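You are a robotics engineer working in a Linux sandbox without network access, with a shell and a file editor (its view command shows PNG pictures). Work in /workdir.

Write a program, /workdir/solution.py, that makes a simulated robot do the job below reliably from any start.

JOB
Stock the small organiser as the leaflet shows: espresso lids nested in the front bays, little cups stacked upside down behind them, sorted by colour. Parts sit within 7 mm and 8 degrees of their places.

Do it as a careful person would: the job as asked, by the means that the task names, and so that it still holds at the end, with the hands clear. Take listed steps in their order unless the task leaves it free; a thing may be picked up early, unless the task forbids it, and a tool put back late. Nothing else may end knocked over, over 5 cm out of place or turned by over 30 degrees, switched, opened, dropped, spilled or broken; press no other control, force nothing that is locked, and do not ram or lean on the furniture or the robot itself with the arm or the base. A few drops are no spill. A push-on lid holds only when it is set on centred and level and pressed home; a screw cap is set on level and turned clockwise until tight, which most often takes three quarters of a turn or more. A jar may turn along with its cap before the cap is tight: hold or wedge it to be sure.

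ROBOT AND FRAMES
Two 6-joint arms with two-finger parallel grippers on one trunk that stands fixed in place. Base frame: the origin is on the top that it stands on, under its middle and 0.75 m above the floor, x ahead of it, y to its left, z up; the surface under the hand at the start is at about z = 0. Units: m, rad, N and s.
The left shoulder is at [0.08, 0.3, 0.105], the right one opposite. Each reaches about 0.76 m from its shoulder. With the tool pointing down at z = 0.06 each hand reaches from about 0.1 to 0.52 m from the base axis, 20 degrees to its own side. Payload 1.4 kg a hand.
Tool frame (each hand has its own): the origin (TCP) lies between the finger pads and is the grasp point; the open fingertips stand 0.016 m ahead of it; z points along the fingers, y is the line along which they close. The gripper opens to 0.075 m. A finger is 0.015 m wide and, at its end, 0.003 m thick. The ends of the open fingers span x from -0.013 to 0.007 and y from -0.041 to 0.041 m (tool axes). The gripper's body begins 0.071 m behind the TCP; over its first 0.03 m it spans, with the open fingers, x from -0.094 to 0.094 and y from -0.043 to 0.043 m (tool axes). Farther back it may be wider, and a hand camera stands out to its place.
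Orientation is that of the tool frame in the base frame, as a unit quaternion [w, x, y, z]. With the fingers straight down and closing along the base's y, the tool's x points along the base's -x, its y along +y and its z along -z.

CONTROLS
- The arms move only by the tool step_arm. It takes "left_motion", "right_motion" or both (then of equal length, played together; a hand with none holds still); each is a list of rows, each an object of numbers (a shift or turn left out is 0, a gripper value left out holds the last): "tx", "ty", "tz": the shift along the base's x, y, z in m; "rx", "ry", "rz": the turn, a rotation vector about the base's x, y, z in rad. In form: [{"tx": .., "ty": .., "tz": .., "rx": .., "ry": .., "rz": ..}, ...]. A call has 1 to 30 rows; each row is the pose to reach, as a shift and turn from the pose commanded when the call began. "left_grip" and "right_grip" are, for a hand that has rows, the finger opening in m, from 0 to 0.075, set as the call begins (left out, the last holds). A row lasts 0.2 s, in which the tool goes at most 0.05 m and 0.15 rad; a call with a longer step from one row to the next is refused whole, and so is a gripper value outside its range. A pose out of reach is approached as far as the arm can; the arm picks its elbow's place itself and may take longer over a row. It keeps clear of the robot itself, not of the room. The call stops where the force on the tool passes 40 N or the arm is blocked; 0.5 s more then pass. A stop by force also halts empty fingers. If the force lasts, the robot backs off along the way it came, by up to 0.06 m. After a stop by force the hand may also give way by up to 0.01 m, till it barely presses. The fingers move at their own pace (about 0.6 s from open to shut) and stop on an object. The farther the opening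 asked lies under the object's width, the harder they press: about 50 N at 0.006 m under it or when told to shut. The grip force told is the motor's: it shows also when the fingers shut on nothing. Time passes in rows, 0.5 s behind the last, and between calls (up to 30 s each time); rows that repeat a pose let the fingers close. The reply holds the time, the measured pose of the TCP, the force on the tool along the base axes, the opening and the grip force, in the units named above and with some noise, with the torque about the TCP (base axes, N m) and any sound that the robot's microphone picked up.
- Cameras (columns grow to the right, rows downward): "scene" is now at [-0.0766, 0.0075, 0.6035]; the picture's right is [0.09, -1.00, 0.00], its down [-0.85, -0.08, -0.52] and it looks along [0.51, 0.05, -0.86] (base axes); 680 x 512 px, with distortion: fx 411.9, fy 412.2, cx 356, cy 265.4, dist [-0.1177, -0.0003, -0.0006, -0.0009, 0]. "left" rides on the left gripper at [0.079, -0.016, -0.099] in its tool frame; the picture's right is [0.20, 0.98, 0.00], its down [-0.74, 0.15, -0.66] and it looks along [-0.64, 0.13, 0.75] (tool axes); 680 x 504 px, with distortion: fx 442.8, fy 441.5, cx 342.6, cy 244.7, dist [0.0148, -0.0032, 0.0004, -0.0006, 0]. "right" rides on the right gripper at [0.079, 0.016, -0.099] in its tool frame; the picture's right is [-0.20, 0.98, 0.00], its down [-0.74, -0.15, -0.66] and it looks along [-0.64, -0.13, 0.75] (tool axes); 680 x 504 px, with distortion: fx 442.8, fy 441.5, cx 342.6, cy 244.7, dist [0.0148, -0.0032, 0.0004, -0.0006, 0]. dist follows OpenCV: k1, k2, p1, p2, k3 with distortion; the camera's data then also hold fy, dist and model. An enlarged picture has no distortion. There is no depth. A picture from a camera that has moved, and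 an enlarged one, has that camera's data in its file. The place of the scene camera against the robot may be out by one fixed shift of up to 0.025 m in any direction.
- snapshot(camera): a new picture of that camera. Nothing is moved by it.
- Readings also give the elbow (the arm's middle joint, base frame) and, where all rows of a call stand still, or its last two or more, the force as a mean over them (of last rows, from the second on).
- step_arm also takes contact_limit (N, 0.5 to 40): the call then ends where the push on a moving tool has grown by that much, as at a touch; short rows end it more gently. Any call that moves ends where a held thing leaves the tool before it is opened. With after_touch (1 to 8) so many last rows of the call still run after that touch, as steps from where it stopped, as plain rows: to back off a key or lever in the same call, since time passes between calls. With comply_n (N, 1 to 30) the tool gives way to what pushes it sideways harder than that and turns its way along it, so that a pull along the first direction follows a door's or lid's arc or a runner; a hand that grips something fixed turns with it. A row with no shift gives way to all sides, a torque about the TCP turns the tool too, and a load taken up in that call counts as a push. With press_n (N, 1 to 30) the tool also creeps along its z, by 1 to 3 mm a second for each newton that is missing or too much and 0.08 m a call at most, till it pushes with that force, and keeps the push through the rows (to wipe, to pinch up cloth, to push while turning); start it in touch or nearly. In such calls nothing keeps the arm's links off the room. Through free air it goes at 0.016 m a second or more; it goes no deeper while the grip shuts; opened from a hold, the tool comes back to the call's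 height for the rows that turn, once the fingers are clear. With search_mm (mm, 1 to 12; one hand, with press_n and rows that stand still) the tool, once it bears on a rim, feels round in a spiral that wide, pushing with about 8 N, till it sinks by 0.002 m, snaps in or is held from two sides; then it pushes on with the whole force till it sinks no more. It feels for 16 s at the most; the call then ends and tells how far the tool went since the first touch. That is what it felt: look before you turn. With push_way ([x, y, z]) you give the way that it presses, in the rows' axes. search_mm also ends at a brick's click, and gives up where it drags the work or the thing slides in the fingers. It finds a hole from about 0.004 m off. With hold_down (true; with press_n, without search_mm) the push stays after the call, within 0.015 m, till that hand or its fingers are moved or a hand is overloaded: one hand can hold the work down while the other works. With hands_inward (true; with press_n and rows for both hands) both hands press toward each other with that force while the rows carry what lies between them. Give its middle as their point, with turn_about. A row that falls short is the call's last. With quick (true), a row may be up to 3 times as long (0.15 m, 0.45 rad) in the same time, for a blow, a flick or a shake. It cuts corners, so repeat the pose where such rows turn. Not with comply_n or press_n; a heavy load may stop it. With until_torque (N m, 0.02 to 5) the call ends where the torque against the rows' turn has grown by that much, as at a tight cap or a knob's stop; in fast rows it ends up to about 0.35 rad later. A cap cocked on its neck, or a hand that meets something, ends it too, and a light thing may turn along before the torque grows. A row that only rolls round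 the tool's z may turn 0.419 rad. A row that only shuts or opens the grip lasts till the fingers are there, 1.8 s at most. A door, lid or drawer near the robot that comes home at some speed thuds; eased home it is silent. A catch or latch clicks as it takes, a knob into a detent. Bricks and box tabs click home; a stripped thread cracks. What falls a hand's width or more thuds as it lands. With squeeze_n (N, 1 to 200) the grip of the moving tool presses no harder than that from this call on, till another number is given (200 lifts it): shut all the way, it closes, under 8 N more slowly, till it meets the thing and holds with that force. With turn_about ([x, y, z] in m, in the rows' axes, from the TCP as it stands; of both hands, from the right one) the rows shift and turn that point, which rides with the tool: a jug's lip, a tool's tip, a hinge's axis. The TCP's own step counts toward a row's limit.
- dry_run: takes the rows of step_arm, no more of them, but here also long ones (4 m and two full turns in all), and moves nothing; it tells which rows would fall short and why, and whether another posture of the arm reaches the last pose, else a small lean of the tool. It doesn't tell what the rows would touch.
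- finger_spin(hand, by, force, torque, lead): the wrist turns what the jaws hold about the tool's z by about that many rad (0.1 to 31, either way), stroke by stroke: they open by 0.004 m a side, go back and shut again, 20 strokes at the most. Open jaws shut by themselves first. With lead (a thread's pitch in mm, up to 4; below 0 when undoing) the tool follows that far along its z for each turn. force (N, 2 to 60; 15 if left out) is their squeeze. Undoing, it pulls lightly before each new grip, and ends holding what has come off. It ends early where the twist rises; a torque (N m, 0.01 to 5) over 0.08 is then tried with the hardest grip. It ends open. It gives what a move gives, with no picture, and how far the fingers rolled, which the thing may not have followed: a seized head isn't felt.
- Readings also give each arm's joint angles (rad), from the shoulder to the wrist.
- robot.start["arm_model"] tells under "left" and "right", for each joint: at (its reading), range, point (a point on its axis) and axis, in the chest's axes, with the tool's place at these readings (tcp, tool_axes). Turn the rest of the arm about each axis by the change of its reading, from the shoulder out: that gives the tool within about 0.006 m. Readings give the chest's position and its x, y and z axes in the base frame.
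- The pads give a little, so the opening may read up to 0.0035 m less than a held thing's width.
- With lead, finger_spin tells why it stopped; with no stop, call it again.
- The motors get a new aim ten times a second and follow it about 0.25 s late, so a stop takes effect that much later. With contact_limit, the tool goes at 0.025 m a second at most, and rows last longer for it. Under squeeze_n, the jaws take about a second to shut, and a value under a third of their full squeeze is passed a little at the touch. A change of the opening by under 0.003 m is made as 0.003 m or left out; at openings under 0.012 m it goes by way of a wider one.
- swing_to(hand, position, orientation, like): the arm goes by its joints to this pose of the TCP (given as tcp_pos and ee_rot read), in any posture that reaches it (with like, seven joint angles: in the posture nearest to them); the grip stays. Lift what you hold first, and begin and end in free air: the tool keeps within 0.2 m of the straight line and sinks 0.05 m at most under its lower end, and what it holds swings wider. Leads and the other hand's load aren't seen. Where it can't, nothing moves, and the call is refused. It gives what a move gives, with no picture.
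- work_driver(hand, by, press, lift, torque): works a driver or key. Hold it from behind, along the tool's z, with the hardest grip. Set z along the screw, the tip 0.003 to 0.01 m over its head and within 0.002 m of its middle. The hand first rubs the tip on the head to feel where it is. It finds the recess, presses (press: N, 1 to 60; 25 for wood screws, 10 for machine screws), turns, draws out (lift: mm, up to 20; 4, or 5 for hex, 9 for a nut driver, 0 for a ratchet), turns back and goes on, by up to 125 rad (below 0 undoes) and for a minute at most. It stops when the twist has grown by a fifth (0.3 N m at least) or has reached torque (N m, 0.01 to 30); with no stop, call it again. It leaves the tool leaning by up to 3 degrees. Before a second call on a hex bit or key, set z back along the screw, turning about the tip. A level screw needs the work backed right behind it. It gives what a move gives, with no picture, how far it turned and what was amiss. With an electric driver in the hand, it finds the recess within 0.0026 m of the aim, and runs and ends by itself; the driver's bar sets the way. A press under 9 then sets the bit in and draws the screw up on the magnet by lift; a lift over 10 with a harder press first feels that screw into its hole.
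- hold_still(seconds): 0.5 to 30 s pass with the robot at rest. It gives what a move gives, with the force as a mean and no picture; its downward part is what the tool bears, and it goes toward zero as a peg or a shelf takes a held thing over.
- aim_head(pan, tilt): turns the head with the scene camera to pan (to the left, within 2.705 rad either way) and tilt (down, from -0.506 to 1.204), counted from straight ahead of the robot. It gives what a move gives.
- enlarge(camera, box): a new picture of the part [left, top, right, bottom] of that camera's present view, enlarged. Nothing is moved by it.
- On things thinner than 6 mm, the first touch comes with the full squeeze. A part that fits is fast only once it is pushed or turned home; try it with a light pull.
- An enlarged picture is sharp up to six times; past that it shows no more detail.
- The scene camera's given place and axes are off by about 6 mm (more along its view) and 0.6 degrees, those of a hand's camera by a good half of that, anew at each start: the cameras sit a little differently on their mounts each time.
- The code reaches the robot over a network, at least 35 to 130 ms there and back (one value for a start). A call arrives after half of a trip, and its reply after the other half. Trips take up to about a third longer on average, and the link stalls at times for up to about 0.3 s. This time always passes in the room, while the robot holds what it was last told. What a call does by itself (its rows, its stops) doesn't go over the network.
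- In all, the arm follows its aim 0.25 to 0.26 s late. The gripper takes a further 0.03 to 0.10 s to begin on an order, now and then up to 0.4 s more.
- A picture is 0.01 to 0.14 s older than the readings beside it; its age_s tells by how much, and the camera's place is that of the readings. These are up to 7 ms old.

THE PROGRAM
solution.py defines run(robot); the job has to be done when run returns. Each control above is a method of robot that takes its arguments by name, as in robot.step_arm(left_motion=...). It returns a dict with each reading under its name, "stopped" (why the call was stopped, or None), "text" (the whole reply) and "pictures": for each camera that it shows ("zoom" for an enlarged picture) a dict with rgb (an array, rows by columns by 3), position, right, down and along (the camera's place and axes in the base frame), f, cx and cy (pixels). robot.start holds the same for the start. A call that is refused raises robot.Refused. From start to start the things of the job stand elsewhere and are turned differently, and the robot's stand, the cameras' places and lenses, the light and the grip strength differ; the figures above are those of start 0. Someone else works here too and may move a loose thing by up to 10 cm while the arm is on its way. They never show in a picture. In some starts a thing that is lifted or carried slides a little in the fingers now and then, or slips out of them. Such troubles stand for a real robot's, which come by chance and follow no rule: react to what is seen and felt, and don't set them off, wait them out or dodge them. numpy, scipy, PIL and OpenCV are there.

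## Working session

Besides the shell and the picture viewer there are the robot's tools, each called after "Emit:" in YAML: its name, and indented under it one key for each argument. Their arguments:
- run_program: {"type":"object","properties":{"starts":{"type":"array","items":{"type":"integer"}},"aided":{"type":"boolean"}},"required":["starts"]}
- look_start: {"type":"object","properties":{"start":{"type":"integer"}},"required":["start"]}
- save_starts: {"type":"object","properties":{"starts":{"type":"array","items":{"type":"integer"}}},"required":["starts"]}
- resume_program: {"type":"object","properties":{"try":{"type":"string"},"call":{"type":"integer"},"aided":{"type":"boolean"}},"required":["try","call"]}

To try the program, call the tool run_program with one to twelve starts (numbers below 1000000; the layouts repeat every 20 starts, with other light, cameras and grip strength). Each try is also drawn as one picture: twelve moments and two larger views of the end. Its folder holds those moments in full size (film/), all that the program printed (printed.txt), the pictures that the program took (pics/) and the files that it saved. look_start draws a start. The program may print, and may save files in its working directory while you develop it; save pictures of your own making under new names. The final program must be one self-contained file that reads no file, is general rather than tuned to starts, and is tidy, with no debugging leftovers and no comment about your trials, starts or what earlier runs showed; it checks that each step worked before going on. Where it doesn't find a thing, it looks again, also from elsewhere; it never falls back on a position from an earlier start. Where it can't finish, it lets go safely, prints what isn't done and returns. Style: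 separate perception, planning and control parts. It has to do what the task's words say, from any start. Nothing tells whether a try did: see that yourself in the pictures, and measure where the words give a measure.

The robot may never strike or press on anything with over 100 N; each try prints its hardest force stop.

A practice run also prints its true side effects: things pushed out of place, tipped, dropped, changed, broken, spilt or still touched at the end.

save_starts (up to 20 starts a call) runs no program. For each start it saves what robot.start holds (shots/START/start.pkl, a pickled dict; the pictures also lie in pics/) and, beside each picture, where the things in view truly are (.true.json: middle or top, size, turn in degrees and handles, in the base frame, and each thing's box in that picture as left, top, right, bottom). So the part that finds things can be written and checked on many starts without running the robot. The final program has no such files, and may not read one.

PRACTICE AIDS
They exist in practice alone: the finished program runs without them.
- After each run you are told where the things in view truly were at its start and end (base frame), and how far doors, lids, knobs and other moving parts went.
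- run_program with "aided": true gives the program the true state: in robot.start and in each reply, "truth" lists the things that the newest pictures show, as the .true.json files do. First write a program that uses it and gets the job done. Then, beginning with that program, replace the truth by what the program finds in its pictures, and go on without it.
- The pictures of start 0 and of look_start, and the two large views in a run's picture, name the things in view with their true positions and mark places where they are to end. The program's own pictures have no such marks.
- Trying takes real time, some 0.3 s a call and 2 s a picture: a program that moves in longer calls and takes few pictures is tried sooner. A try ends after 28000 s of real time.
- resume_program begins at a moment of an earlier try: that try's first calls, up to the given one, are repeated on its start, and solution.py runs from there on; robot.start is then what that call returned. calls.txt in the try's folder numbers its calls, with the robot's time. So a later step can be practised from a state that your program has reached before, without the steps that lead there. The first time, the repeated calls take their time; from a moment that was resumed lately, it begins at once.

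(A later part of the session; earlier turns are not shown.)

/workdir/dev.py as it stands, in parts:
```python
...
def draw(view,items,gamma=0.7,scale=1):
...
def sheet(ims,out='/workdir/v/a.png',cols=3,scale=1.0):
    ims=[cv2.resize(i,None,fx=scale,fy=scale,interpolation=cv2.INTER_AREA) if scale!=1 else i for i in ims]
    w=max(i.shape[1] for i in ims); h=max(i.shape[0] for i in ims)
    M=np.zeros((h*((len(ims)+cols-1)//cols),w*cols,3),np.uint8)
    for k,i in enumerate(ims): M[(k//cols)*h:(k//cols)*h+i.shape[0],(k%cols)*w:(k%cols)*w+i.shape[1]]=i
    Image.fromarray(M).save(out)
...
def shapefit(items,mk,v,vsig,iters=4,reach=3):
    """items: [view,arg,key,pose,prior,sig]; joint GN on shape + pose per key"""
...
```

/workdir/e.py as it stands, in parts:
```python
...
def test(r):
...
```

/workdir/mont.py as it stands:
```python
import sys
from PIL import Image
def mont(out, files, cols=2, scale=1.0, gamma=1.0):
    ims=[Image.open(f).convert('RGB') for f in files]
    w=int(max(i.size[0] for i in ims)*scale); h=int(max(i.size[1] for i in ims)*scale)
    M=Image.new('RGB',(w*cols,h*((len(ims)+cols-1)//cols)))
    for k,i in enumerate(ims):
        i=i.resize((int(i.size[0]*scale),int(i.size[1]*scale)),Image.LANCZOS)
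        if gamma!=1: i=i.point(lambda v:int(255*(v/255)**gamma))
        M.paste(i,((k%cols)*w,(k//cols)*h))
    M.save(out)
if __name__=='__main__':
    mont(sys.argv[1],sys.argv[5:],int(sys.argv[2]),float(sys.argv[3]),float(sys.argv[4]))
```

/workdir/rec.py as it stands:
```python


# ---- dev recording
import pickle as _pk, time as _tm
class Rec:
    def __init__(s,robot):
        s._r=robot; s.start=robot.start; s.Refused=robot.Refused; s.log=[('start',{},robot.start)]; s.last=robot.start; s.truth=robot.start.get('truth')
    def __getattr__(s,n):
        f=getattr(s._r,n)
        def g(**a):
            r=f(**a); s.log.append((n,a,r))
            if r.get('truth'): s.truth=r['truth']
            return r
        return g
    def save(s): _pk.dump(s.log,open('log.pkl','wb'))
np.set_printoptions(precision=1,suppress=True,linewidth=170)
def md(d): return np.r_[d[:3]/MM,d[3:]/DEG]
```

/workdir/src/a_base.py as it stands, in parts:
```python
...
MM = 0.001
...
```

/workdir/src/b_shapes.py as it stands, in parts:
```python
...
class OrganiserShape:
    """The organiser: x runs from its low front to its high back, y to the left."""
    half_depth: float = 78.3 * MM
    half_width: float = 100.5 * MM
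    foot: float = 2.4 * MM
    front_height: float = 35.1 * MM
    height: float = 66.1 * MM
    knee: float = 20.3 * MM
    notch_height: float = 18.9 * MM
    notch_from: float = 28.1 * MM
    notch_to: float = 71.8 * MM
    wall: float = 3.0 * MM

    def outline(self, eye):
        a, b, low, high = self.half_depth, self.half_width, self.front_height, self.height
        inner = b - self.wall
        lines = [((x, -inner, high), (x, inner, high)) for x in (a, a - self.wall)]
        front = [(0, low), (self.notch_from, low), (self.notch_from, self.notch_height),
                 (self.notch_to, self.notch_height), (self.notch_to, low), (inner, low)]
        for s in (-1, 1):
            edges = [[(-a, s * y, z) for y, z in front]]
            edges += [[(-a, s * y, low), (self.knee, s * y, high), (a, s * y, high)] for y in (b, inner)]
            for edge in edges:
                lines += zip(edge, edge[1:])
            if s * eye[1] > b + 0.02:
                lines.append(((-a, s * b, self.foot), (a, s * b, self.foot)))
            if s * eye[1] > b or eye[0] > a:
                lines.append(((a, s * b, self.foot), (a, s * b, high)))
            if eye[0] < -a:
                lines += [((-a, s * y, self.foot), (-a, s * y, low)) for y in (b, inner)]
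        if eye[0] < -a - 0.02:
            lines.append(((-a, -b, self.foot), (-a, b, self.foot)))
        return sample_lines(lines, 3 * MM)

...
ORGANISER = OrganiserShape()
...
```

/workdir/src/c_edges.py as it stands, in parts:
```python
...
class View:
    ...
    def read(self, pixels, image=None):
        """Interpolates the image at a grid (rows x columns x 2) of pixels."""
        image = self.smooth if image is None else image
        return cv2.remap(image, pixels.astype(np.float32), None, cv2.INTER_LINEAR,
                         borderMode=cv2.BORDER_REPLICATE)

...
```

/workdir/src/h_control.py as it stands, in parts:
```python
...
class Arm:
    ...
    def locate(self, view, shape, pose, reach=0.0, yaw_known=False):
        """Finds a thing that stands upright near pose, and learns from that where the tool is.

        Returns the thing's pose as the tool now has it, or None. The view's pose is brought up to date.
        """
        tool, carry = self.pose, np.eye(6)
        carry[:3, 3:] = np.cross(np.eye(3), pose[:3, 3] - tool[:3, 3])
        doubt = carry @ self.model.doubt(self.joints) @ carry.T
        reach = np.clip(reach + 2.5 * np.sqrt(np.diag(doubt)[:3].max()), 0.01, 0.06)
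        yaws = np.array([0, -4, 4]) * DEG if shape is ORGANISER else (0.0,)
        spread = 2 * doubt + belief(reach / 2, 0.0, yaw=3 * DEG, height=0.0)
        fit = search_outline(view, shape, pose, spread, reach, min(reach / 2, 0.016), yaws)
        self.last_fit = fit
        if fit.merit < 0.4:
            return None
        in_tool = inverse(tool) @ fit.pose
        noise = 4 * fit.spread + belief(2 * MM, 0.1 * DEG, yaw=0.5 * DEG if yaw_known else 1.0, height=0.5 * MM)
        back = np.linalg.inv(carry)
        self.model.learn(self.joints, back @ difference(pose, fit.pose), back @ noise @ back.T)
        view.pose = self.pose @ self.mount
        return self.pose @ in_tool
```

```bash
cd /workdir && sed -i 's/carry\[:3, 3:\] = np.cross(np.eye(3), pose\[:3, 3\] - tool\[:3, 3\])$/carry[:3, 3:] = np.cross(np.eye(3), pose[:3, 3] - tool[:3, 3]).T/' src/h_control.py && cat >> dev.py <<'EOF'
class Replay:
    class Refused(Exception): pass
    def __init__(s,d):
        s.rec=pickle.load(open(glob.glob(f'/workdir/runs/{d}*/log.pkl')[0],'rb')); s.start=s.rec[0][2]; s.k=0
    def __getattr__(s,n):
        def g(**a):
            s.k+=1
            if s.k>=len(s.rec): raise SystemExit('end of log')
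            assert s.rec[s.k][0]==n,(s.k,n,s.rec[s.k][0])
            return s.rec[s.k][2]
        return g
EOF
cat > t3.py <<'EOF'
from dev import *
exec(open('rec.py').read()); exec(open('e.py').read())
test(Rec(Replay(sys.argv[1])))
EOF
python3 t3.py 005 2>&1 | tail; cat runs/005_start11/calls.txt; ls runs/005_start11/pics
```

```text
mount True
org 0.7976181737922611 [ 1.1 -0.1 -0.5 -0.1  0.2 -0. ]
org 0.7080278250583093 [-0.7  0.5 -1.3 -0.1  0.3  0.1]
  look 0.8081159239396737 1.0 [ 2.6  0.3 -1.4 -0.1 -0.9 -0.1] white
end of log
1 1.5 s step_arm
2 4.2 s step_arm
3 5.6 s step_arm
4 8.1 s step_arm
5 9.4 s step_arm
6 9.5 s snapshot
7 11.8 s step_arm
8 12.0 s snapshot
9 14.7 s step_arm
10 14.8 s snapshot
11 17.4 s step_arm
12 18.3 s step_arm
13 18.4 s snapshot
000_left.json
000_left.png
000_right.json
000_right.png
000_scene.json
000_scene.png
007_right.json
007_right.png
010_right.json
010_right.png
012_right.json
012_right.png
016_right.json
016_right.png
```

```bash
cd /workdir && cat src/*.py rec.py e.py > solution.py
```

```text
(no output)
```

Emit:
run_program:
  starts: [11]
  aided: true

```text
start 11: the program crashed; ended at 104 s after 110 calls; force stops 0; side effects: small lid black is still touched; picture: runs/006_start11/film.png
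truly, at the start (base frame, m): small organiser middle [0.332, 0.025, 0.033], turned -90.0 degrees; little paper cup middle [0.447, -0.138, 0.031], turned -115.0 degrees; little paper cup middle [0.437, 0.283, 0.031], turned -45.0 degrees; little paper cup middle [0.439, 0.181, 0.031], turned -83.0 degrees; little paper cup middle [0.45, -0.237, 0.031], turned 16.0 degrees; espresso lid middle [0.239, -0.187, 0.008], turned -49.0 degrees; espresso lid middle [0.332, -0.23, 0.008], turned 33.0 degrees; espresso lid middle [0.339, 0.283, 0.008], turned 116.0 degrees; espresso lid middle [0.247, 0.19, 0.008], turned -161.0 degrees; espresso lid middle [0.345, 0.189, 0.008], turned -130.0 degrees; espresso lid middle [0.23, 0.286, 0.008], turned -63.0 degrees; espresso lid middle [0.349, -0.138, 0.008], turned 36.0 degrees; cup lid middle [0.346, 0.387, 0.041], turned 120.0 degrees; cup lid middle [0.346, 0.387, 0.035], turned 30.0 degrees; paper cup middle [0.39, -0.42, 0.065], turned -70.0 degrees; paper cup middle [0.526, 0.387, 0.157], turned 157.0 degrees
truly, at the end (base frame, m): small organiser middle [0.332, 0.025, 0.033], turned -90.0 degrees; little paper cup middle [0.457, -0.379, 0.026], turned -69.0 degrees; little paper cup middle [0.437, 0.283, 0.031], turned -45.0 degrees; little paper cup middle [0.439, 0.181, 0.031], turned -83.0 degrees; little paper cup middle [0.364, -0.026, 0.059], turned 32.0 degrees; espresso lid middle [0.293, -0.025, 0.084], turned -10.0 degrees; espresso lid middle [0.331, -0.229, 0.008], turned 33.0 degrees; espresso lid middle [0.339, 0.283, 0.008], turned 116.0 degrees; espresso lid middle [0.247, 0.19, 0.008], turned -161.0 degrees; espresso lid middle [0.345, 0.189, 0.008], turned -130.0 degrees; espresso lid middle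 [0.23, 0.286, 0.008], turned -63.0 degrees; espresso lid middle [0.349, -0.138, 0.008], turned 36.0 degrees; cup lid middle [0.346, 0.387, 0.041], turned 120.0 degrees; cup lid middle [0.346, 0.387, 0.035], turned 30.0 degrees; cup lid middle [0.265, -0.325, 0.009], turned 10.0 degrees; organiser leaflet middle [0.625, -0.078, 0.133], turned -90.0 degrees
e t 82.8
   TRUTH left small organiser [0.332, 0.025, 0.033] -90.0 0 [0.0, 0.066]
   TRUTH left little paper cup [0.364, -0.026, 0.059] 32.0 0 [0.028, 0.09]
  look 0.8943435607047194 1.0 [ 0.4 -0.6 -1.2 -0.3  0.5  0. ] black
92 hover pos [ 239.7 -186.9   42.6] err [ 1.6 -0.5  1.7 -0.1 -0.3 -0.2] F [0.2, 0.5, 1.3] gap 74.6 0.0 None t 88.9
95 hover pos [ 238.3 -186.1   41.1] err [ 0.2  0.3  0.2 -0.1 -0.2 -0. ] F [0.4, -0.2, 0.7] gap 74.6 0.0 None t 91.4
  look 0.9147231464967197 1.0 [ 0.   0.5  0.1 -0.3  0.6  0. ] black
97 down pos [ 238.7 -185.4   25.1] err [ 0.6  0.6  9.1  0.3 -0.6 -0. ] F [-0.3, -0.2, 0.1] gap 74.6 0.0 None t 92.8
98 down pos [ 237.7 -185.6   16.4] err [-0.4  0.3  0.4 -0.   0.3  0.1] F [-0.4, 1.0, 4.2] gap 74.6 0.0 None t 93.8
99 press pos [ 237.6 -185.5   16.4] err [-0.5  0.4  0.4 -0.   0.3  0.1] F [-0.5, -0.6, 4.5] gap 74.6 0.6 None t 94.7
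100 press pos [ 237.8 -185.7   16.4] err [-0.3  0.2  0.4  0.   0.4  0.1] F [1.9, -0.7, 5.2] gap 74.6 0.1 None t 95.6
101 press pos [ 237.7 -185.5   16.3] err [-0.4  0.4  0.3 -0.   0.3  0.1] F [0.3, 0.3, 7.7] gap 74.6 0.0 None t 96.4
103 grip pos [ 236.4 -186.1   16.2] err [-1.7 -0.2  0.2 -0.1  0.3  0.6] F [0.0, 0.9, 9.0] gap 64.1 12.1 None t 98.7
105 rise pos [ 236.5 -186.5   16.3] err [-1.6 -0.5  0.3 -0.2  0.4  0.5] F [-0.9, -0.5, 3.6] gap 64.1 11.9 None t 99.7
106 rise pos [ 236.4 -186.8   16.7] err [-1.7 -0.8  0.7 -0.2  0.4  0.5] F [-0.5, -1.3, 0.0] gap 64.1 11.8 None t 100.5
107 up pos [ 239.1 -186.2   89.6] err [ 1.  -0.2 -1.4 -0.1  0.3  0.1] F [0.0, -0.3, -1.5] gap 64.1 11.9 None t 101.8
  inhand 0.83 0.88 [ 0.6 -0.7 -0.9 -0.3  0.   0. ]
109 above pos [290.2 -24.2  94. ] err [-1.   0.2  3.   0.3  0.4 -0.8] F [-2.0, -1.7, -1.0] gap 64.1 11.8 None t 103.9
  inhand 0.75 0.88 [-0.2  0.1 -0.8  0.9  1.6 -0. ]
  org 0.6002435665553311 0.3559322033898305 None
Traceback (most recent call last):
  File "solution.py", line 845, in run
    try: test(r)
         ~~~~^^^
  File "solution.py", line 915, in test
    cycle(LID,(0.239,-0.187),15,(-38.2*MM,-49.5*MM,3*MM),-41,0,10)
    ~~~~~^^^^^^^^^^^^^^^^^^^^^^^^^^^^^^^^^^^^^^^^^^^^^^^^^^^^^^^^^
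  File "solution.py", line 901, in cycle
    o=upright(o[:3,3],yaw_of(o)); Q=goal(o)
              ~^^^^^^
TypeError: 'NoneType' object is not subscriptable
```

```bash
cd /workdir; cat runs/006_start11/printed.txt | head -100; ls runs/006_start11/pics | grep png | tr '\n' ' '
```

```text
mount True
org 0.8025041447888318 [ 1.1 -0.1 -0.4 -0.   0.2 -0. ]
org 0.690290942136267 [-1.1  0.4 -1.1 -0.1  0.3  0.1]
  look 0.8124435464939547 1.0 [ 2.2  0.7 -0.9 -0.  -0.7 -0. ] white
14 hover pos [ 443.7 -140.1   75.3] err [-1.8 -2.2 -1.8 -0.5  0.6 -0.7] F [-0.3, -0.6, -0.5] gap 74.9 0.0 None t 20.1
17 hover pos [ 445.7 -137.6   75.8] err [ 0.2  0.3 -1.4  0.1  0.1  0.2] F [-0.2, -0.8, -0.5] gap 74.9 0.0 None t 22.7
  look 0.8025084961179726 0.8383233532934131 [-1.6  0.7  0.4 -0.2  0.9  0. ] white
19 down pos [ 444.  -138.    61.6] err [ 0.2 -0.8  9.   0.2 -0.5  0.2] F [3.1, 1.6, 1.3] gap 74.9 0.0 None t 24.1
20 down pos [ 443.7 -136.7   55.7] err [-0.1  0.6  3.1  0.2 -0.1 -0.1] F [0.4, 0.0, 1.2] gap 74.9 0.1 None t 25.2
22 grip pos [ 443.  -136.2   52.5] err [-0.9  1.  -0.1  0.1  0.1 -0.3] F [-0.6, -0.1, 0.0] gap 45.6 7.1 None t 28.0
24 rise pos [ 442.6 -136.4   55.7] err [-1.2  0.9  3.1  0.   0.2 -0.3] F [-0.6, -0.2, -0.4] gap 42.2 6.8 None t 29.0
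25 rise pos [ 442.7 -137.7   58.4] err [-1.1 -0.5  5.8  0.   0.6 -0.4] F [-2.9, -1.1, -1.6] gap 42.2 5.6 None t 29.9
26 up pos [ 443.4 -135.7  139.7] err [-0.5  1.5  2.1  0.2 -0.  -0. ] F [-3.9, -0.8, -2.0] gap 42.2 6.3 None t 31.2
  inhand 0.55 0.73 [ 5.4 -4.4  0.  -1.6 -0.9 -0. ]
28 above pos [362.3 -22.9 137.9] err [ 0.6  0.8  0.3 -0.1 -0.4  0.2] F [3.5, 1.8, 2.0] gap 42.2 6.6 None t 33.3
  inhand 0.49 0.71 [-1.9  7.8 -0.5  1.6  0.5  0. ]
  org 0.7852595488042899 0.3297413793103448 [-0.4 -0.2  1.3 -0.1 -0.3  0.1]
31 over pos [362.6 -30.2 119.4] err [-0.2 -0.  -0.8 -0.1  0.2 -0.1] F [0.0, 1.3, 0.2] gap 42.2 6.5 None t 35.8
  inhand 0.5 0.73 [ 2.5 -7.4  0.1 -1.7  0.   0. ]
  org 0.7317972013357957 0.3168103448275862 [ 0.9 -0.5 -0.3 -0.1 -0.  -0.1]
33 in pos [362.4 -26.9  80.7] err [ 1.4 -2.1 22.8 -0.7 -0.6  0.1] F [0.2, 0.6, 0.5] gap 42.2 6.7 None t 37.9
34 in pos [364.4 -25.7  76.7] err [ 3.4 -0.8 18.8  0.6 -1.4 -0.1] F [1.0, 0.5, 5.1] gap 42.2 6.5 None t 39.3
35 in pos [363.9 -25.   76.3] err [ 2.9 -0.1 18.4  0.7 -1.6 -0.1] F [-2.9, -1.7, 4.1] gap 42.2 7.6 None t 40.2
36 in pos [363.7 -24.8  76.2] err [ 2.7  0.1 18.3  0.8 -1.7 -0.1] F [0.0, -0.5, 4.3] gap 42.2 7.0 None t 41.0
37 in pos [363.6 -24.7  75.8] err [ 2.6  0.2 17.9  0.8 -1.8 -0.1] F [0.0, -0.8, 6.7] gap 42.5 7.5 None t 41.9
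38 in pos [363.9 -25.   74.9] err [ 2.9 -0.1 17.   1.  -1.9 -0.1] F [-2.3, -2.0, 4.6] gap 42.2 7.5 None t 42.7
39 in pos [365.  -25.6  74.1] err [ 4.  -0.7 16.2  1.  -1.9 -0.3] F [-1.1, -1.9, 8.4] gap 42.5 7.3 None t 43.6
40 in pos [364.2 -23.8  72.9] err [ 3.2  1.  15.   1.1 -2.   0. ] F [-2.4, -2.2, 6.2] gap 42.5 7.2 None t 44.4
  inhand 0.51 0.68 [10.5  8.2  1.4  1.9  1.2  0.1]
   TRUTH held small organiser [0.332, 0.025, 0.033] -90.0 0 [0.0, 0.066]
   TRUTH held little paper cup [0.368, -0.025, 0.059] -104.0 0 [0.028, 0.09]
43 open pos [363.3 -25.7  62.4] err [ 2.3 -0.8  4.5  0.1 -0.9 -0.2] F [0.9, 1.2, 1.9] gap 54.5 0.0 None t 46.0
   TRUTH open small organiser [0.332, 0.025, 0.033] -90.0 0 [0.0, 0.066]
   TRUTH open little paper cup [0.368, -0.025, 0.059] -104.0 0 [0.028, 0.09]
45 out pos [362.4 -24.9 100.4] err [ 1.4 -0.  42.5 -0.2 -0.2 -0.3] F [0.5, -0.1, -0.4] gap 54.5 0.4 None t 47.6
   TRUTH left small organiser [0.332, 0.025, 0.033] -90.0 0 [0.0, 0.066]
   TRUTH left little paper cup [0.369, -0.023, 0.122] -104.0 1 [0.09, 0.153]
  look 0.8608873040027916 1.0 [ 0.2  0.1 -0.5 -0.2 -0.2  0. ] brown
53 hover pos [ 444.9 -237.8   79.1] err [-1.6 -0.2  1.5 -0.   0.   0.1] F [-3.6, 0.1, -0.6] gap 74.9 0.0 None t 54.3
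54 hover pos [ 445.9 -237.6   77.2] err [-0.7 -0.  -0.4 -0.   0.1  0.1] F [-3.2, -1.3, -1.3] gap 74.9 0.0 None t 55.2
  look 0.8919321163585701 0.874251497005988 [ 0.5  0.8  0.5 -0.3 -0.2  0. ] brown
56 down pos [ 448.8 -236.8   61.2] err [ 1.9 -0.1  8.1  0.3 -0.4  0.2] F [0.5, -0.5, 1.4] gap 74.9 0.1 None t 56.5
57 down pos [ 447.5 -236.9   53.4] err [ 0.6 -0.2  0.3  0.1 -0.2  0.2] F [0.1, 0.3, 0.6] gap 74.9 0.1 None t 57.6
59 grip pos [ 446.8 -237.    50.7] err [-0.2 -0.3 -2.3 -0.   0.1  0. ] F [-1.3, -0.9, 0.0] gap 46.8 4.2 None t 60.2
61 rise pos [ 447.1 -237.9   53. ] err [ 0.2 -1.2 -0.   0.   0.1 -0.2] F [-2.0, -0.2, -0.9] gap 39.6 16.5 None t 61.9
62 rise pos [ 446.6 -236.8   57. ] err [-0.4 -0.1  4.  -0.2  0.4  0. ] F [0.4, 0.2, -0.6] gap 39.6 6.6 None t 62.8
63 up pos [ 446.9 -236.9  137. ] err [-0.1 -0.2 -1.1 -0.1  0.1  0. ] F [-2.3, -0.3, -1.9] gap 39.6 7.2 None t 64.0
  inhand 0.5 0.72 [ 5.6 -3.2 -0.2  0.8 -0.4 -0. ]
65 above pos [360.7 -21.8 143. ] err [-0.1  1.   5.   0.6 -0.4  0.1] F [-2.7, -1.9, -1.5] gap 39.6 7.2 None t 66.7
  inhand 0.43 0.73 [-0.8 -2.7  1.  -2.1 -0.1 -0. ]
  org 0.7339105887080878 0.32112068965517243 [-0.7 -0.3  0.7 -0.  -0.   0.1]
70 over pos [361.6 -22.2 126.5] err [ 0.5  0.   0.4  0.3  0.  -0.2] F [-1.5, -1.9, -3.2] gap 39.6 6.7 None t 70.9
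  inhand 0.47 0.73 [-0.2 -0.1  0.1 -0.1  0.1  0. ]
  org 0.7569655184180561 0.33620689655172414 [ 0.5 -0.3  0.2  0.1  0.1 -0.1]
72 in pos [365.9 -17.9  91.3] err [ 4.3  4.8 27.1  0.8 -1.4  0.4] F [1.7, 1.0, 1.6] gap 39.4 6.7 None t 73.0
73 in pos [368.2 -18.7  86.9] err [ 6.6  3.9 22.7  1.9 -2.5  0.2] F [1.4, 0.1, 5.3] gap 39.4 7.0 None t 74.5
74 in pos [368.6 -19.   86. ] err [ 7.   3.6 21.8  1.9 -2.5  0.1] F [0.6, 0.7, 5.6] gap 39.6 6.6 None t 75.3
75 in pos [368.6 -18.7  85.5] err [ 7.   3.9 21.3  1.9 -2.5  0.1] F [0.6, 0.3, 7.1] gap 39.6 7.0 None t 76.2
76 in pos [368.6 -18.5  84.8] err [ 6.9  4.1 20.6  2.2 -2.7  0.1] F [0.5, 0.6, 7.2] gap 39.6 7.4 None t 77.0
77 in pos [369.  -18.5  83.4] err [ 7.4  4.2 19.2  2.1 -2.8  0.1] F [-3.2, -1.8, 4.8] gap 39.6 7.0 None t 77.9
78 in pos [369.1 -18.6  83.4] err [ 7.5  4.1 19.2  2.1 -2.8 -0. ] F [0.8, 0.0, 6.6] gap 39.6 7.3 None t 78.8
79 in pos [369.1 -18.2  82.9] err [ 7.5  4.5 18.6  2.1 -2.8 -0. ] F [-0.2, -1.1, 7.0] gap 39.6 8.2 None t 79.6
  inhand 0.35 0.68 [ 2.9  8.7 -3.5 -0.7  2.3  0.1]
   TRUTH held small organiser [0.332, 0.025, 0.033] -90.0 0 [0.0, 0.066]
   TRUTH held little paper cup [0.371, -0.017, 0.068] 30.0 20 [0.025, 0.11]
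82 open pos [363.4 -23.5  67.1] err [ 1.8 -0.8  2.8  0.6 -1.   0. ] F [-0.6, -0.3, 0.9] gap 51.6 0.1 None t 81.2
   TRUTH open small organiser [0.332, 0.025, 0.033] -90.0 0 [0.0, 0.066]
   TRUTH open little paper cup [0.364, -0.024, 0.059] 31.0 0 [0.028, 0.09]
84 out pos [358.1 -28.2 103.3] err [-3.6 -5.5 39.  -1.2  1.1  0.1] F [-1.4, -0.6, -0.7] gap 51.6 0.1 None t 82.8
   TRUTH left small organiser [0.332, 0.025, 0.033] -90.0 0 [0.0, 0.066]
   TRUTH left little paper cup [0.364, -0.026, 0.059] 32.0 0 [0.028, 0.09]
  look 0.8943435607047194 1.0 [ 0.4 -0.6 -1.2 -0.3  0.5  0. ] black
92 hover pos [ 239.7 -186.9   42.6] err [ 1.6 -0.5  1.7 -0.1 -0.3 -0.2] F [0.2, 0.5, 1.3] gap 74.6 0.0 None t 88.9
95 hover pos [ 238.3 -186.1   41.1] err [ 0.2  0.3  0.2 -0.1 -0.2 -0. ] F [0.4, -0.2, 0.7] gap 74.6 0.0 None t 91.4
  look 0.9147231464967197 1.0 [ 0.   0.5  0.1 -0.3  0.6  0. ] black
97 down pos [ 238.7 -185.4   25.1] err [ 0.6  0.6  9.1  0.3 -0.6 -0. ] F [-0.3, -0.2, 0.1] gap 74.6 0.0 None t 92.8
98 down pos [ 237.7 -185.6   16.4] err [-0.4  0.3  0.4 -0.   0.3  0.1] F [-0.4, 1.0, 4.2] gap 74.6 0.0 None t 93.8
99 press pos [ 237.6 -185.5   16.4] err [-0.5  0.4  0.4 -0.   0.3  0.1] F [-0.5, -0.6, 4.5] gap 74.6 0.6 None t 94.7
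100 press pos [ 237.8 -185.7   16.4] err [-0.3  0.2  0.4  0.   0.4  0.1] F [1.9, -0.7, 5.2] gap 74.6 0.1 None t 95.6
101 press pos [ 237.7 -185.5   16.3] err [-0.4  0.4  0.3 -0.   0.3  0.1] F [0.3, 0.3, 7.7] gap 74.6 0.0 None t 96.4
103 grip pos [ 236.4 -186.1   16.2] err [-1.7 -0.2  0.2 -0.1  0.3  0.6] F [0.0, 0.9, 9.0] gap 64.1 12.1 None t 98.7
105 rise pos [ 236.5 -186.5   16.3] err [-1.6 -0.5  0.3 -0.2  0.4  0.5] F [-0.9, -0.5, 3.6] gap 64.1 11.9 None t 99.7
106 rise pos [ 236.4 -186.8   16.7] err [-1.7 -0.8  0.7 -0.2  0.4  0.5] F [-0.5, -1.3, 0.0] gap 64.1 11.8 None t 100.5
107 up pos [ 239.1 -186.2   89.6] err [ 1.  -0.2 -1.4 -0.1  0.3  0.1] F [0.0, -0.3, -1.5] gap 64.1 11.9 None t 101.8
  inhand 0.83 0.88 [ 0.6 -0.7 -0.9 -0.3  0.   0. ]
109 above pos [290.2 -24.2  94. ] err [-1.   0.2  3.   0.3  0.4 -0.8] F [-2.0, -1.7, -1.0] gap 64.1 11.8 None t 103.9
  inhand 0.75 0.88 [-0.2  0.1 -0.8  0.9  1.6 -0. ]
  org 0.6002435665553311 0.3559322033898305 None
Traceback (most recent call last):
  File "solution.py", line 845, in run
    try: test(r)
         ~~~~^^^
  File "solution.py", line 915, in test
    cycle(LID,(0.239,-0.187),15,(-38.2*MM,-49.5*MM,3*MM),-41,0,10)
    ~~~~~^^^^^^^^^^^^^^^^^^^^^^^^^^^^^^^^^^^^^^^^^^^^^^^^^^^^^^^^^
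  File "solution.py", line 901, in cycle
000_left.png 000_right.png 000_scene.png 007_right.png 010_right.png 012_right.png 016_right.png 022_right.png 025_right.png 028_right.png 032_right.png 035_right.png 038_right.png 049_right.png 050_scene.png 052_scene.png 054_right.png 056_right.png 057_scene.png 060_right.png 064_right.png 067_right.png 070_right.png 074_right.png 077_right.png 082_right.png 093_right.png 094_scene.png 096_scene.png 098_right.png 100_right.png 101_scene.png 104_right.png 110_right.png 117_right.png 119_right.png 124_right.png 126_right.png 
```

View /workdir/runs/006_start11/film.png

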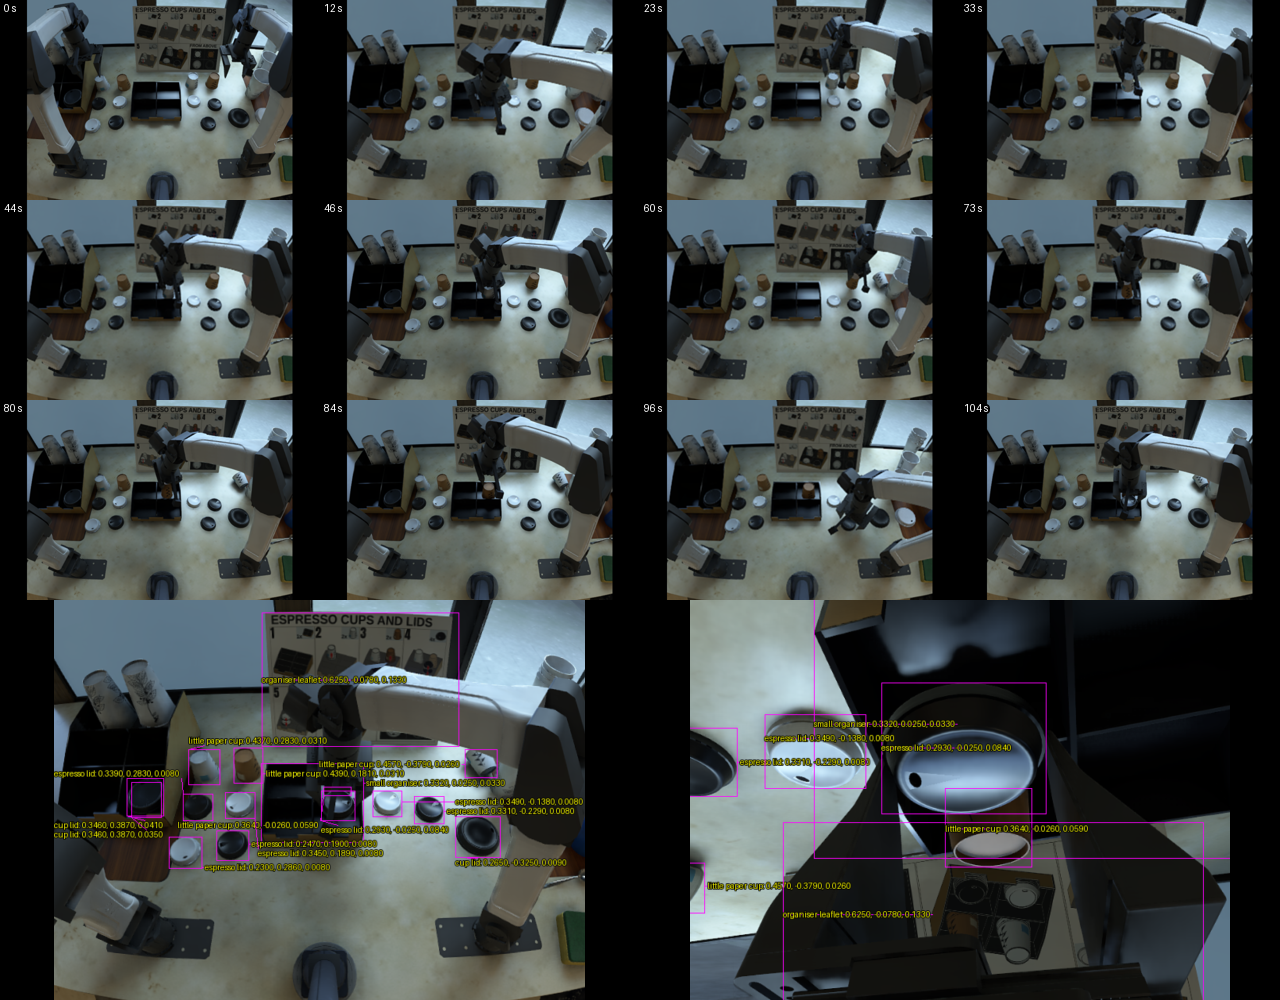

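```bash
cd /workdir/runs/006_start11/pics && python3 ../../../mont.py ../../../v/a.png 3 0.7 0.7 022_right.png 025_right.png 028_right.png 032_right.png 035_right.png 049_right.png 054_right.png 074_right.png 093_right.png
```

```text
(no output)
```

View /workdir/v/a.png

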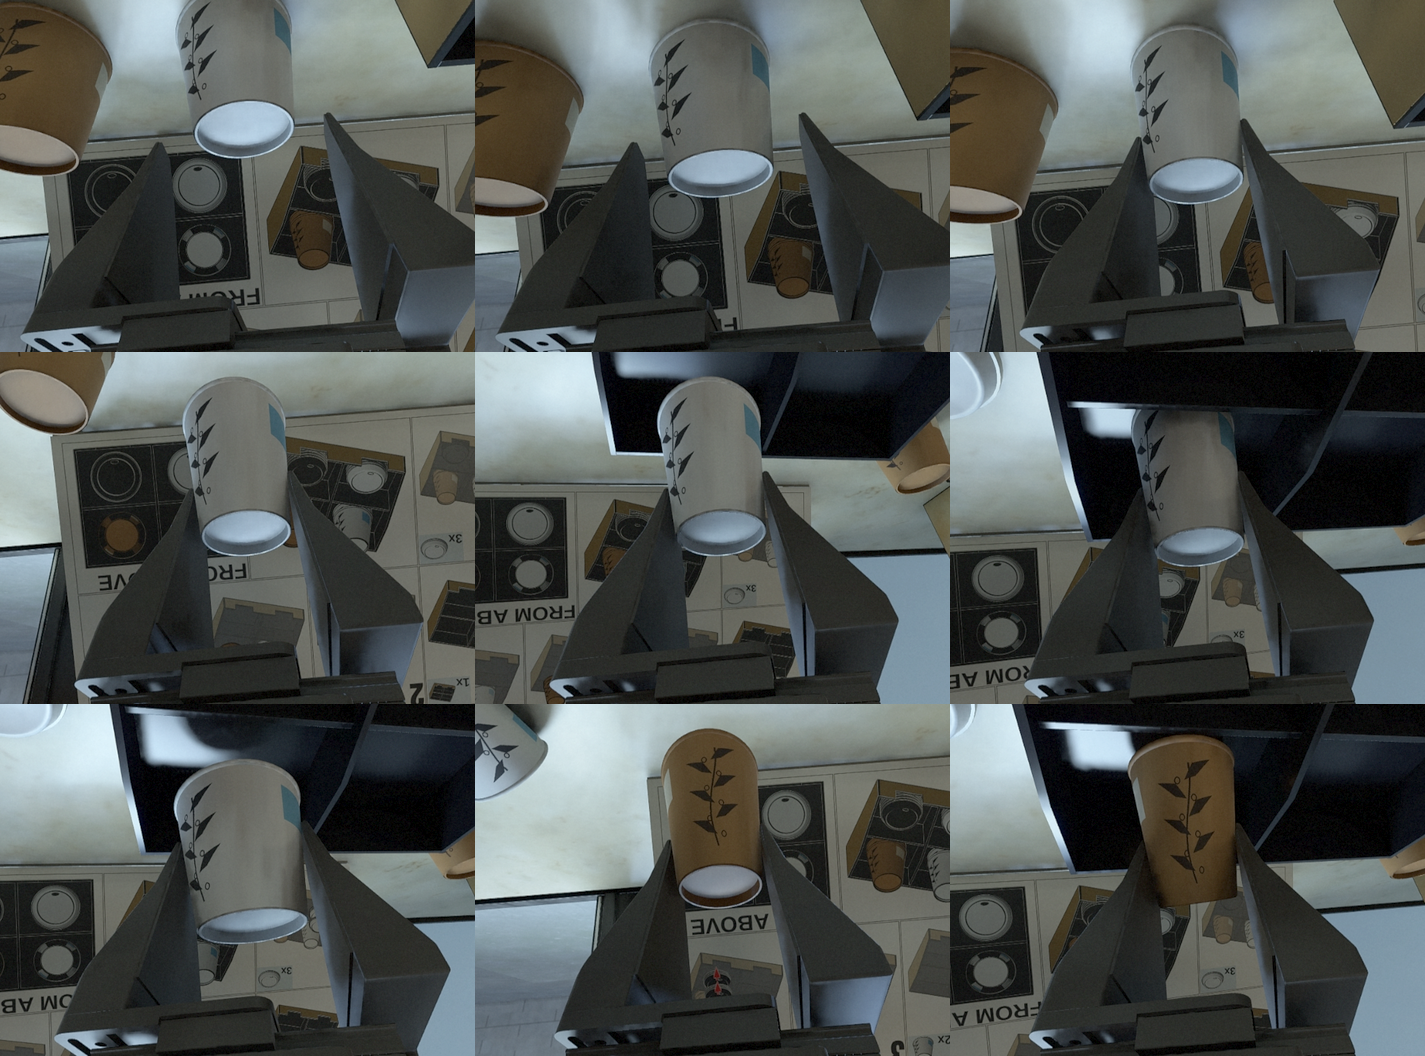

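```bash
cd /workdir/runs/006_start11/pics && python3 ../../../mont.py ../../../v/a.png 2 1.0 0.45 010_right.png 012_right.png 126_right.png 100_right.png
```

```text
(no output)
```

View /workdir/v/a.png

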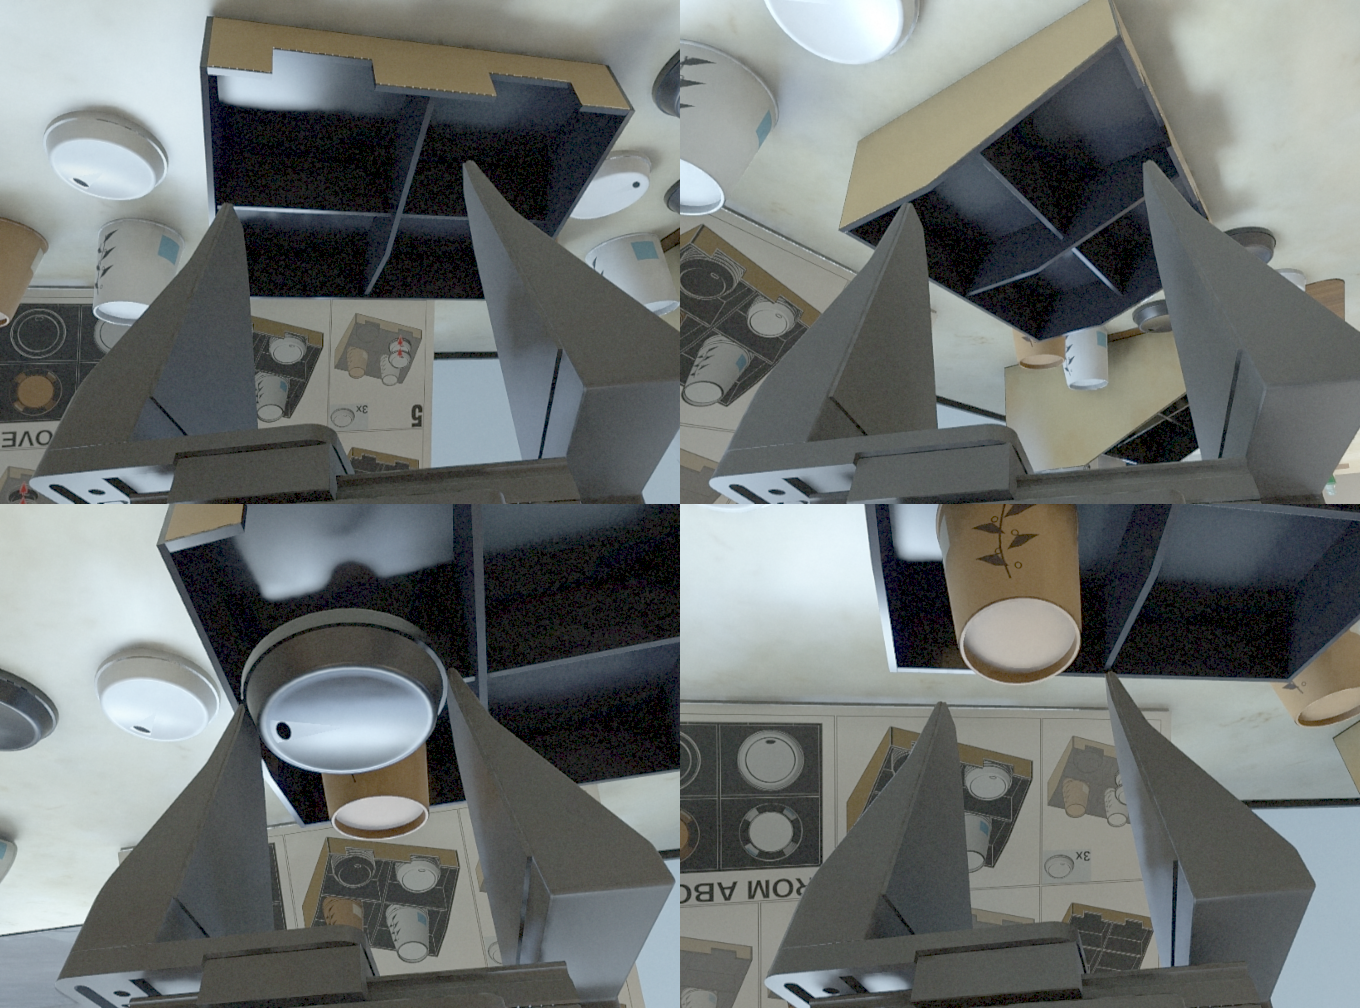

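```bash
cd /workdir && python3 - <<'EOF'
s=open('/workdir/src/b_shapes.py').read()
s=s.replace('''    wall: float = 3.0 * MM
''','''    wall: float = 3.0 * MM
    cross_height: float = 55.0 * MM
    cross_x: float = 0.0
    drop: float = 0.0
    drop2: float = 0.0
    knee2: float = 20.3*MM
''')
s=s.replace('''            for edge in edges:
''','''            half = s * self.wall / 2
            edges += [[(-a, half, low-self.drop), (self.knee2, half, high-self.drop2), (a, half, high-self.drop2)],
                      [(half+self.cross_x, -inner, self.cross_height), (half+self.cross_x, inner, self.cross_height)]]
            for edge in edges:
''')
open('/workdir/src/b_shapes.py','w').write(s)
EOF
cat > t4.py <<'EOF'
from dev import *
exec(open('rec.py').read()); exec(open('e.py').read())
got=[]
orig=Arm.locate
def loc(self,view,shape,pose,*a,**k):
    r=orig(self,view,shape,pose,*a,**k)
    if shape is ORGANISER: got.append((view,r if r is not None else self.last_fit.pose))
    return r
Arm.locate=loc
try: test(Rec(Replay('006')))
except BaseException as e: print(repr(e))
pickle.dump([(v.rgb,v.open,v.focal,v.centre,v.bend,v.pose,p) for v,p in got],open('v/org.pkl','wb'))
names=['cross_height','cross_x','drop','drop2','knee2','wall','foot','front_height','height','knee']
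v0=np.array([getattr(ORGANISER,n)/MM for n in names])
mk=lambda v,a: OrganiserShape(**{n:x*MM for n,x in zip(names,v)})
items=[[v,None,k,p,p,[3,3,3,1,1,1]] for k,(v,p) in enumerate(got)]
for ch in (50,53,56):
    v0[0]=ch
    v,poses=shapefit(items,mk,v0.copy(),np.array([5,2,3,3,3,0.3,1,1,0.1,2.]),iters=5,reach=6)
sheet([draw(it[0],[(mk(v,0),poses[it[2]])],0.45) for it in (items[0],items[1],items[3],items[-1])],cols=2)
EOF
python3 t4.py | tail -4
```

```text
TypeError("'NoneType' object is not subscriptable")
[48.9 -0.8  1.5  2.5 21.   2.8  2.9 35.2 66.1 19.4] +- [0.5 0.5 0.7 0.3 1.4 0.1 0.3 0.4 0.1 1.1] res 0.4781177192926407 1362
[49.3  1.5  1.8  2.5 21.1  2.9  2.9 35.2 66.1 19.5] +- [0.5 0.5 0.7 0.3 1.4 0.1 0.3 0.4 0.1 1.1] res 0.3996523320674896 1355
[52.3 -0.1  1.6  2.5 20.9  2.9  2.9 35.2 66.1 19.4] +- [1.  0.7 0.7 0.3 1.4 0.1 0.3 0.4 0.1 1.1] res 0.41199785470962524 1316Traceback (most recent call last):
  File "/workdir/t4.py", line 20, in <module>
    sheet([draw(it[0],[(mk(v,0),poses[it[2]])],0.45) for it in (items[0],items[1],items[3],items[-1])],cols=2)
                                                                                  ~~~~~^^^
IndexError: list index out of range
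```

View /workdir/v/a.png

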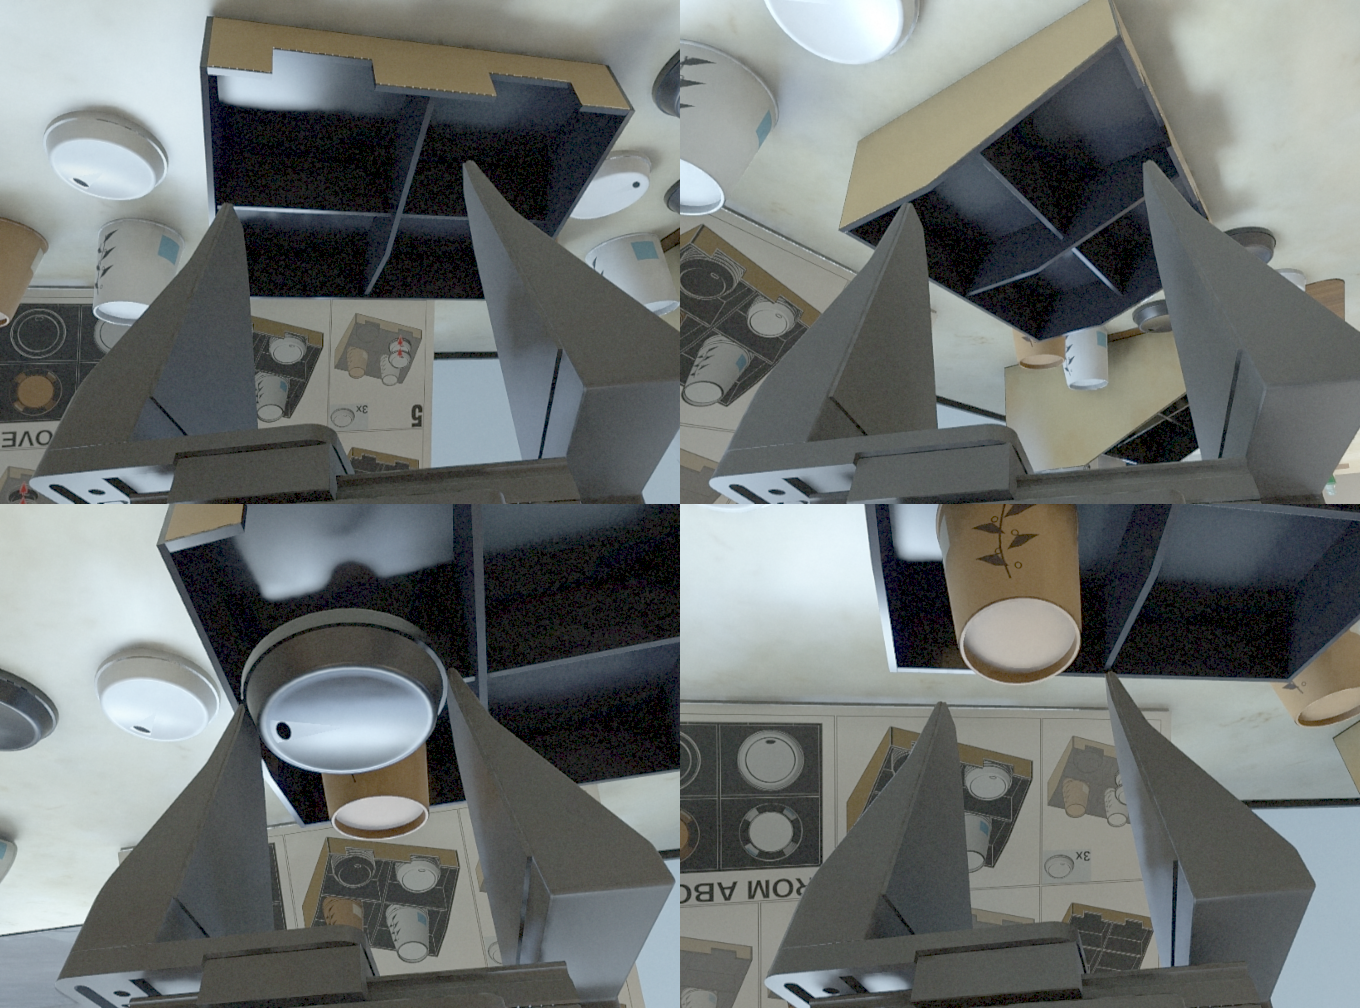

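```bash
cd /workdir && sed -i 's/if fit.merit < 0.4:/if fit.merit < 0.25:/' src/h_control.py && sed -i 's/cross_height: float = 55.0/cross_height: float = 49.0/; s/drop: float = 0.0/drop: float = 2*MM/; s/drop2: float = 0.0/drop2: float = 2.5*MM/' src/b_shapes.py && sed -i 's/for ch in (50,53,56)/for ch in (46,52,49)/' t4.py && python3 t4.py | grep -v pos | tail -24
```

```text
mount True
org 0.7549355271809696 [ 1.2 -0.1 -0.3 -0.   0.2  0. ]
org 0.7031174181038755 [-1.3  0.4 -1.2 -0.3  0.2  0. ]
  look 0.8131128171389712 1.0 [ 1.8  0.6 -0.7 -0.1 -0.6 -0. ] white
  look 0.8219831984289967 0.8502994011976048 [-1.6  0.7  0.8 -0.2  0.3  0. ] white
  inhand 0.55 0.73 [ 5.4 -4.4 -0.  -1.7 -0.9  0. ]
  inhand 0.49 0.71 [-1.9  7.8 -0.5  1.6  0.5 -0. ]
  org 0.7834218149107496 0.2557142857142857 [-0.5 -0.4  0.9 -0.1 -0.1  0.2]
AssertionError((32, 'step_arm', 'snapshot'))
[46.2 -0.5  2.8  2.7 20.2  2.9  2.5 35.1 66.1 19.4] +- [0.6 0.6 0.6 0.3 1.3 0.1 0.3 0.4 0.1 1. ] res 0.3549121618270874 1358
[51.2 -1.8  2.8  2.8 20.1  3.   2.5 35.1 66.1 19.4] +- [0.5 0.5 0.6 0.3 1.3 0.1 0.3 0.4 0.1 1. ] res 0.3248392343521118 1351
[47.8  0.1  2.9  2.8 20.   3.1  2.5 35.1 66.1 19.5] +- [0.5 0.4 0.6 0.3 1.2 0.1 0.3 0.4 0.1 1. ] res 0.24178482592105865 1351Traceback (most recent call last):
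  File "/workdir/t4.py", line 20, in <module>
    sheet([draw(it[0],[(mk(v,0),poses[it[2]])],0.45) for it in (items[0],items[1],items[3],items[-1])],cols=2)
                                                                                  ~~~~~^^^
IndexError: list index out of range
```

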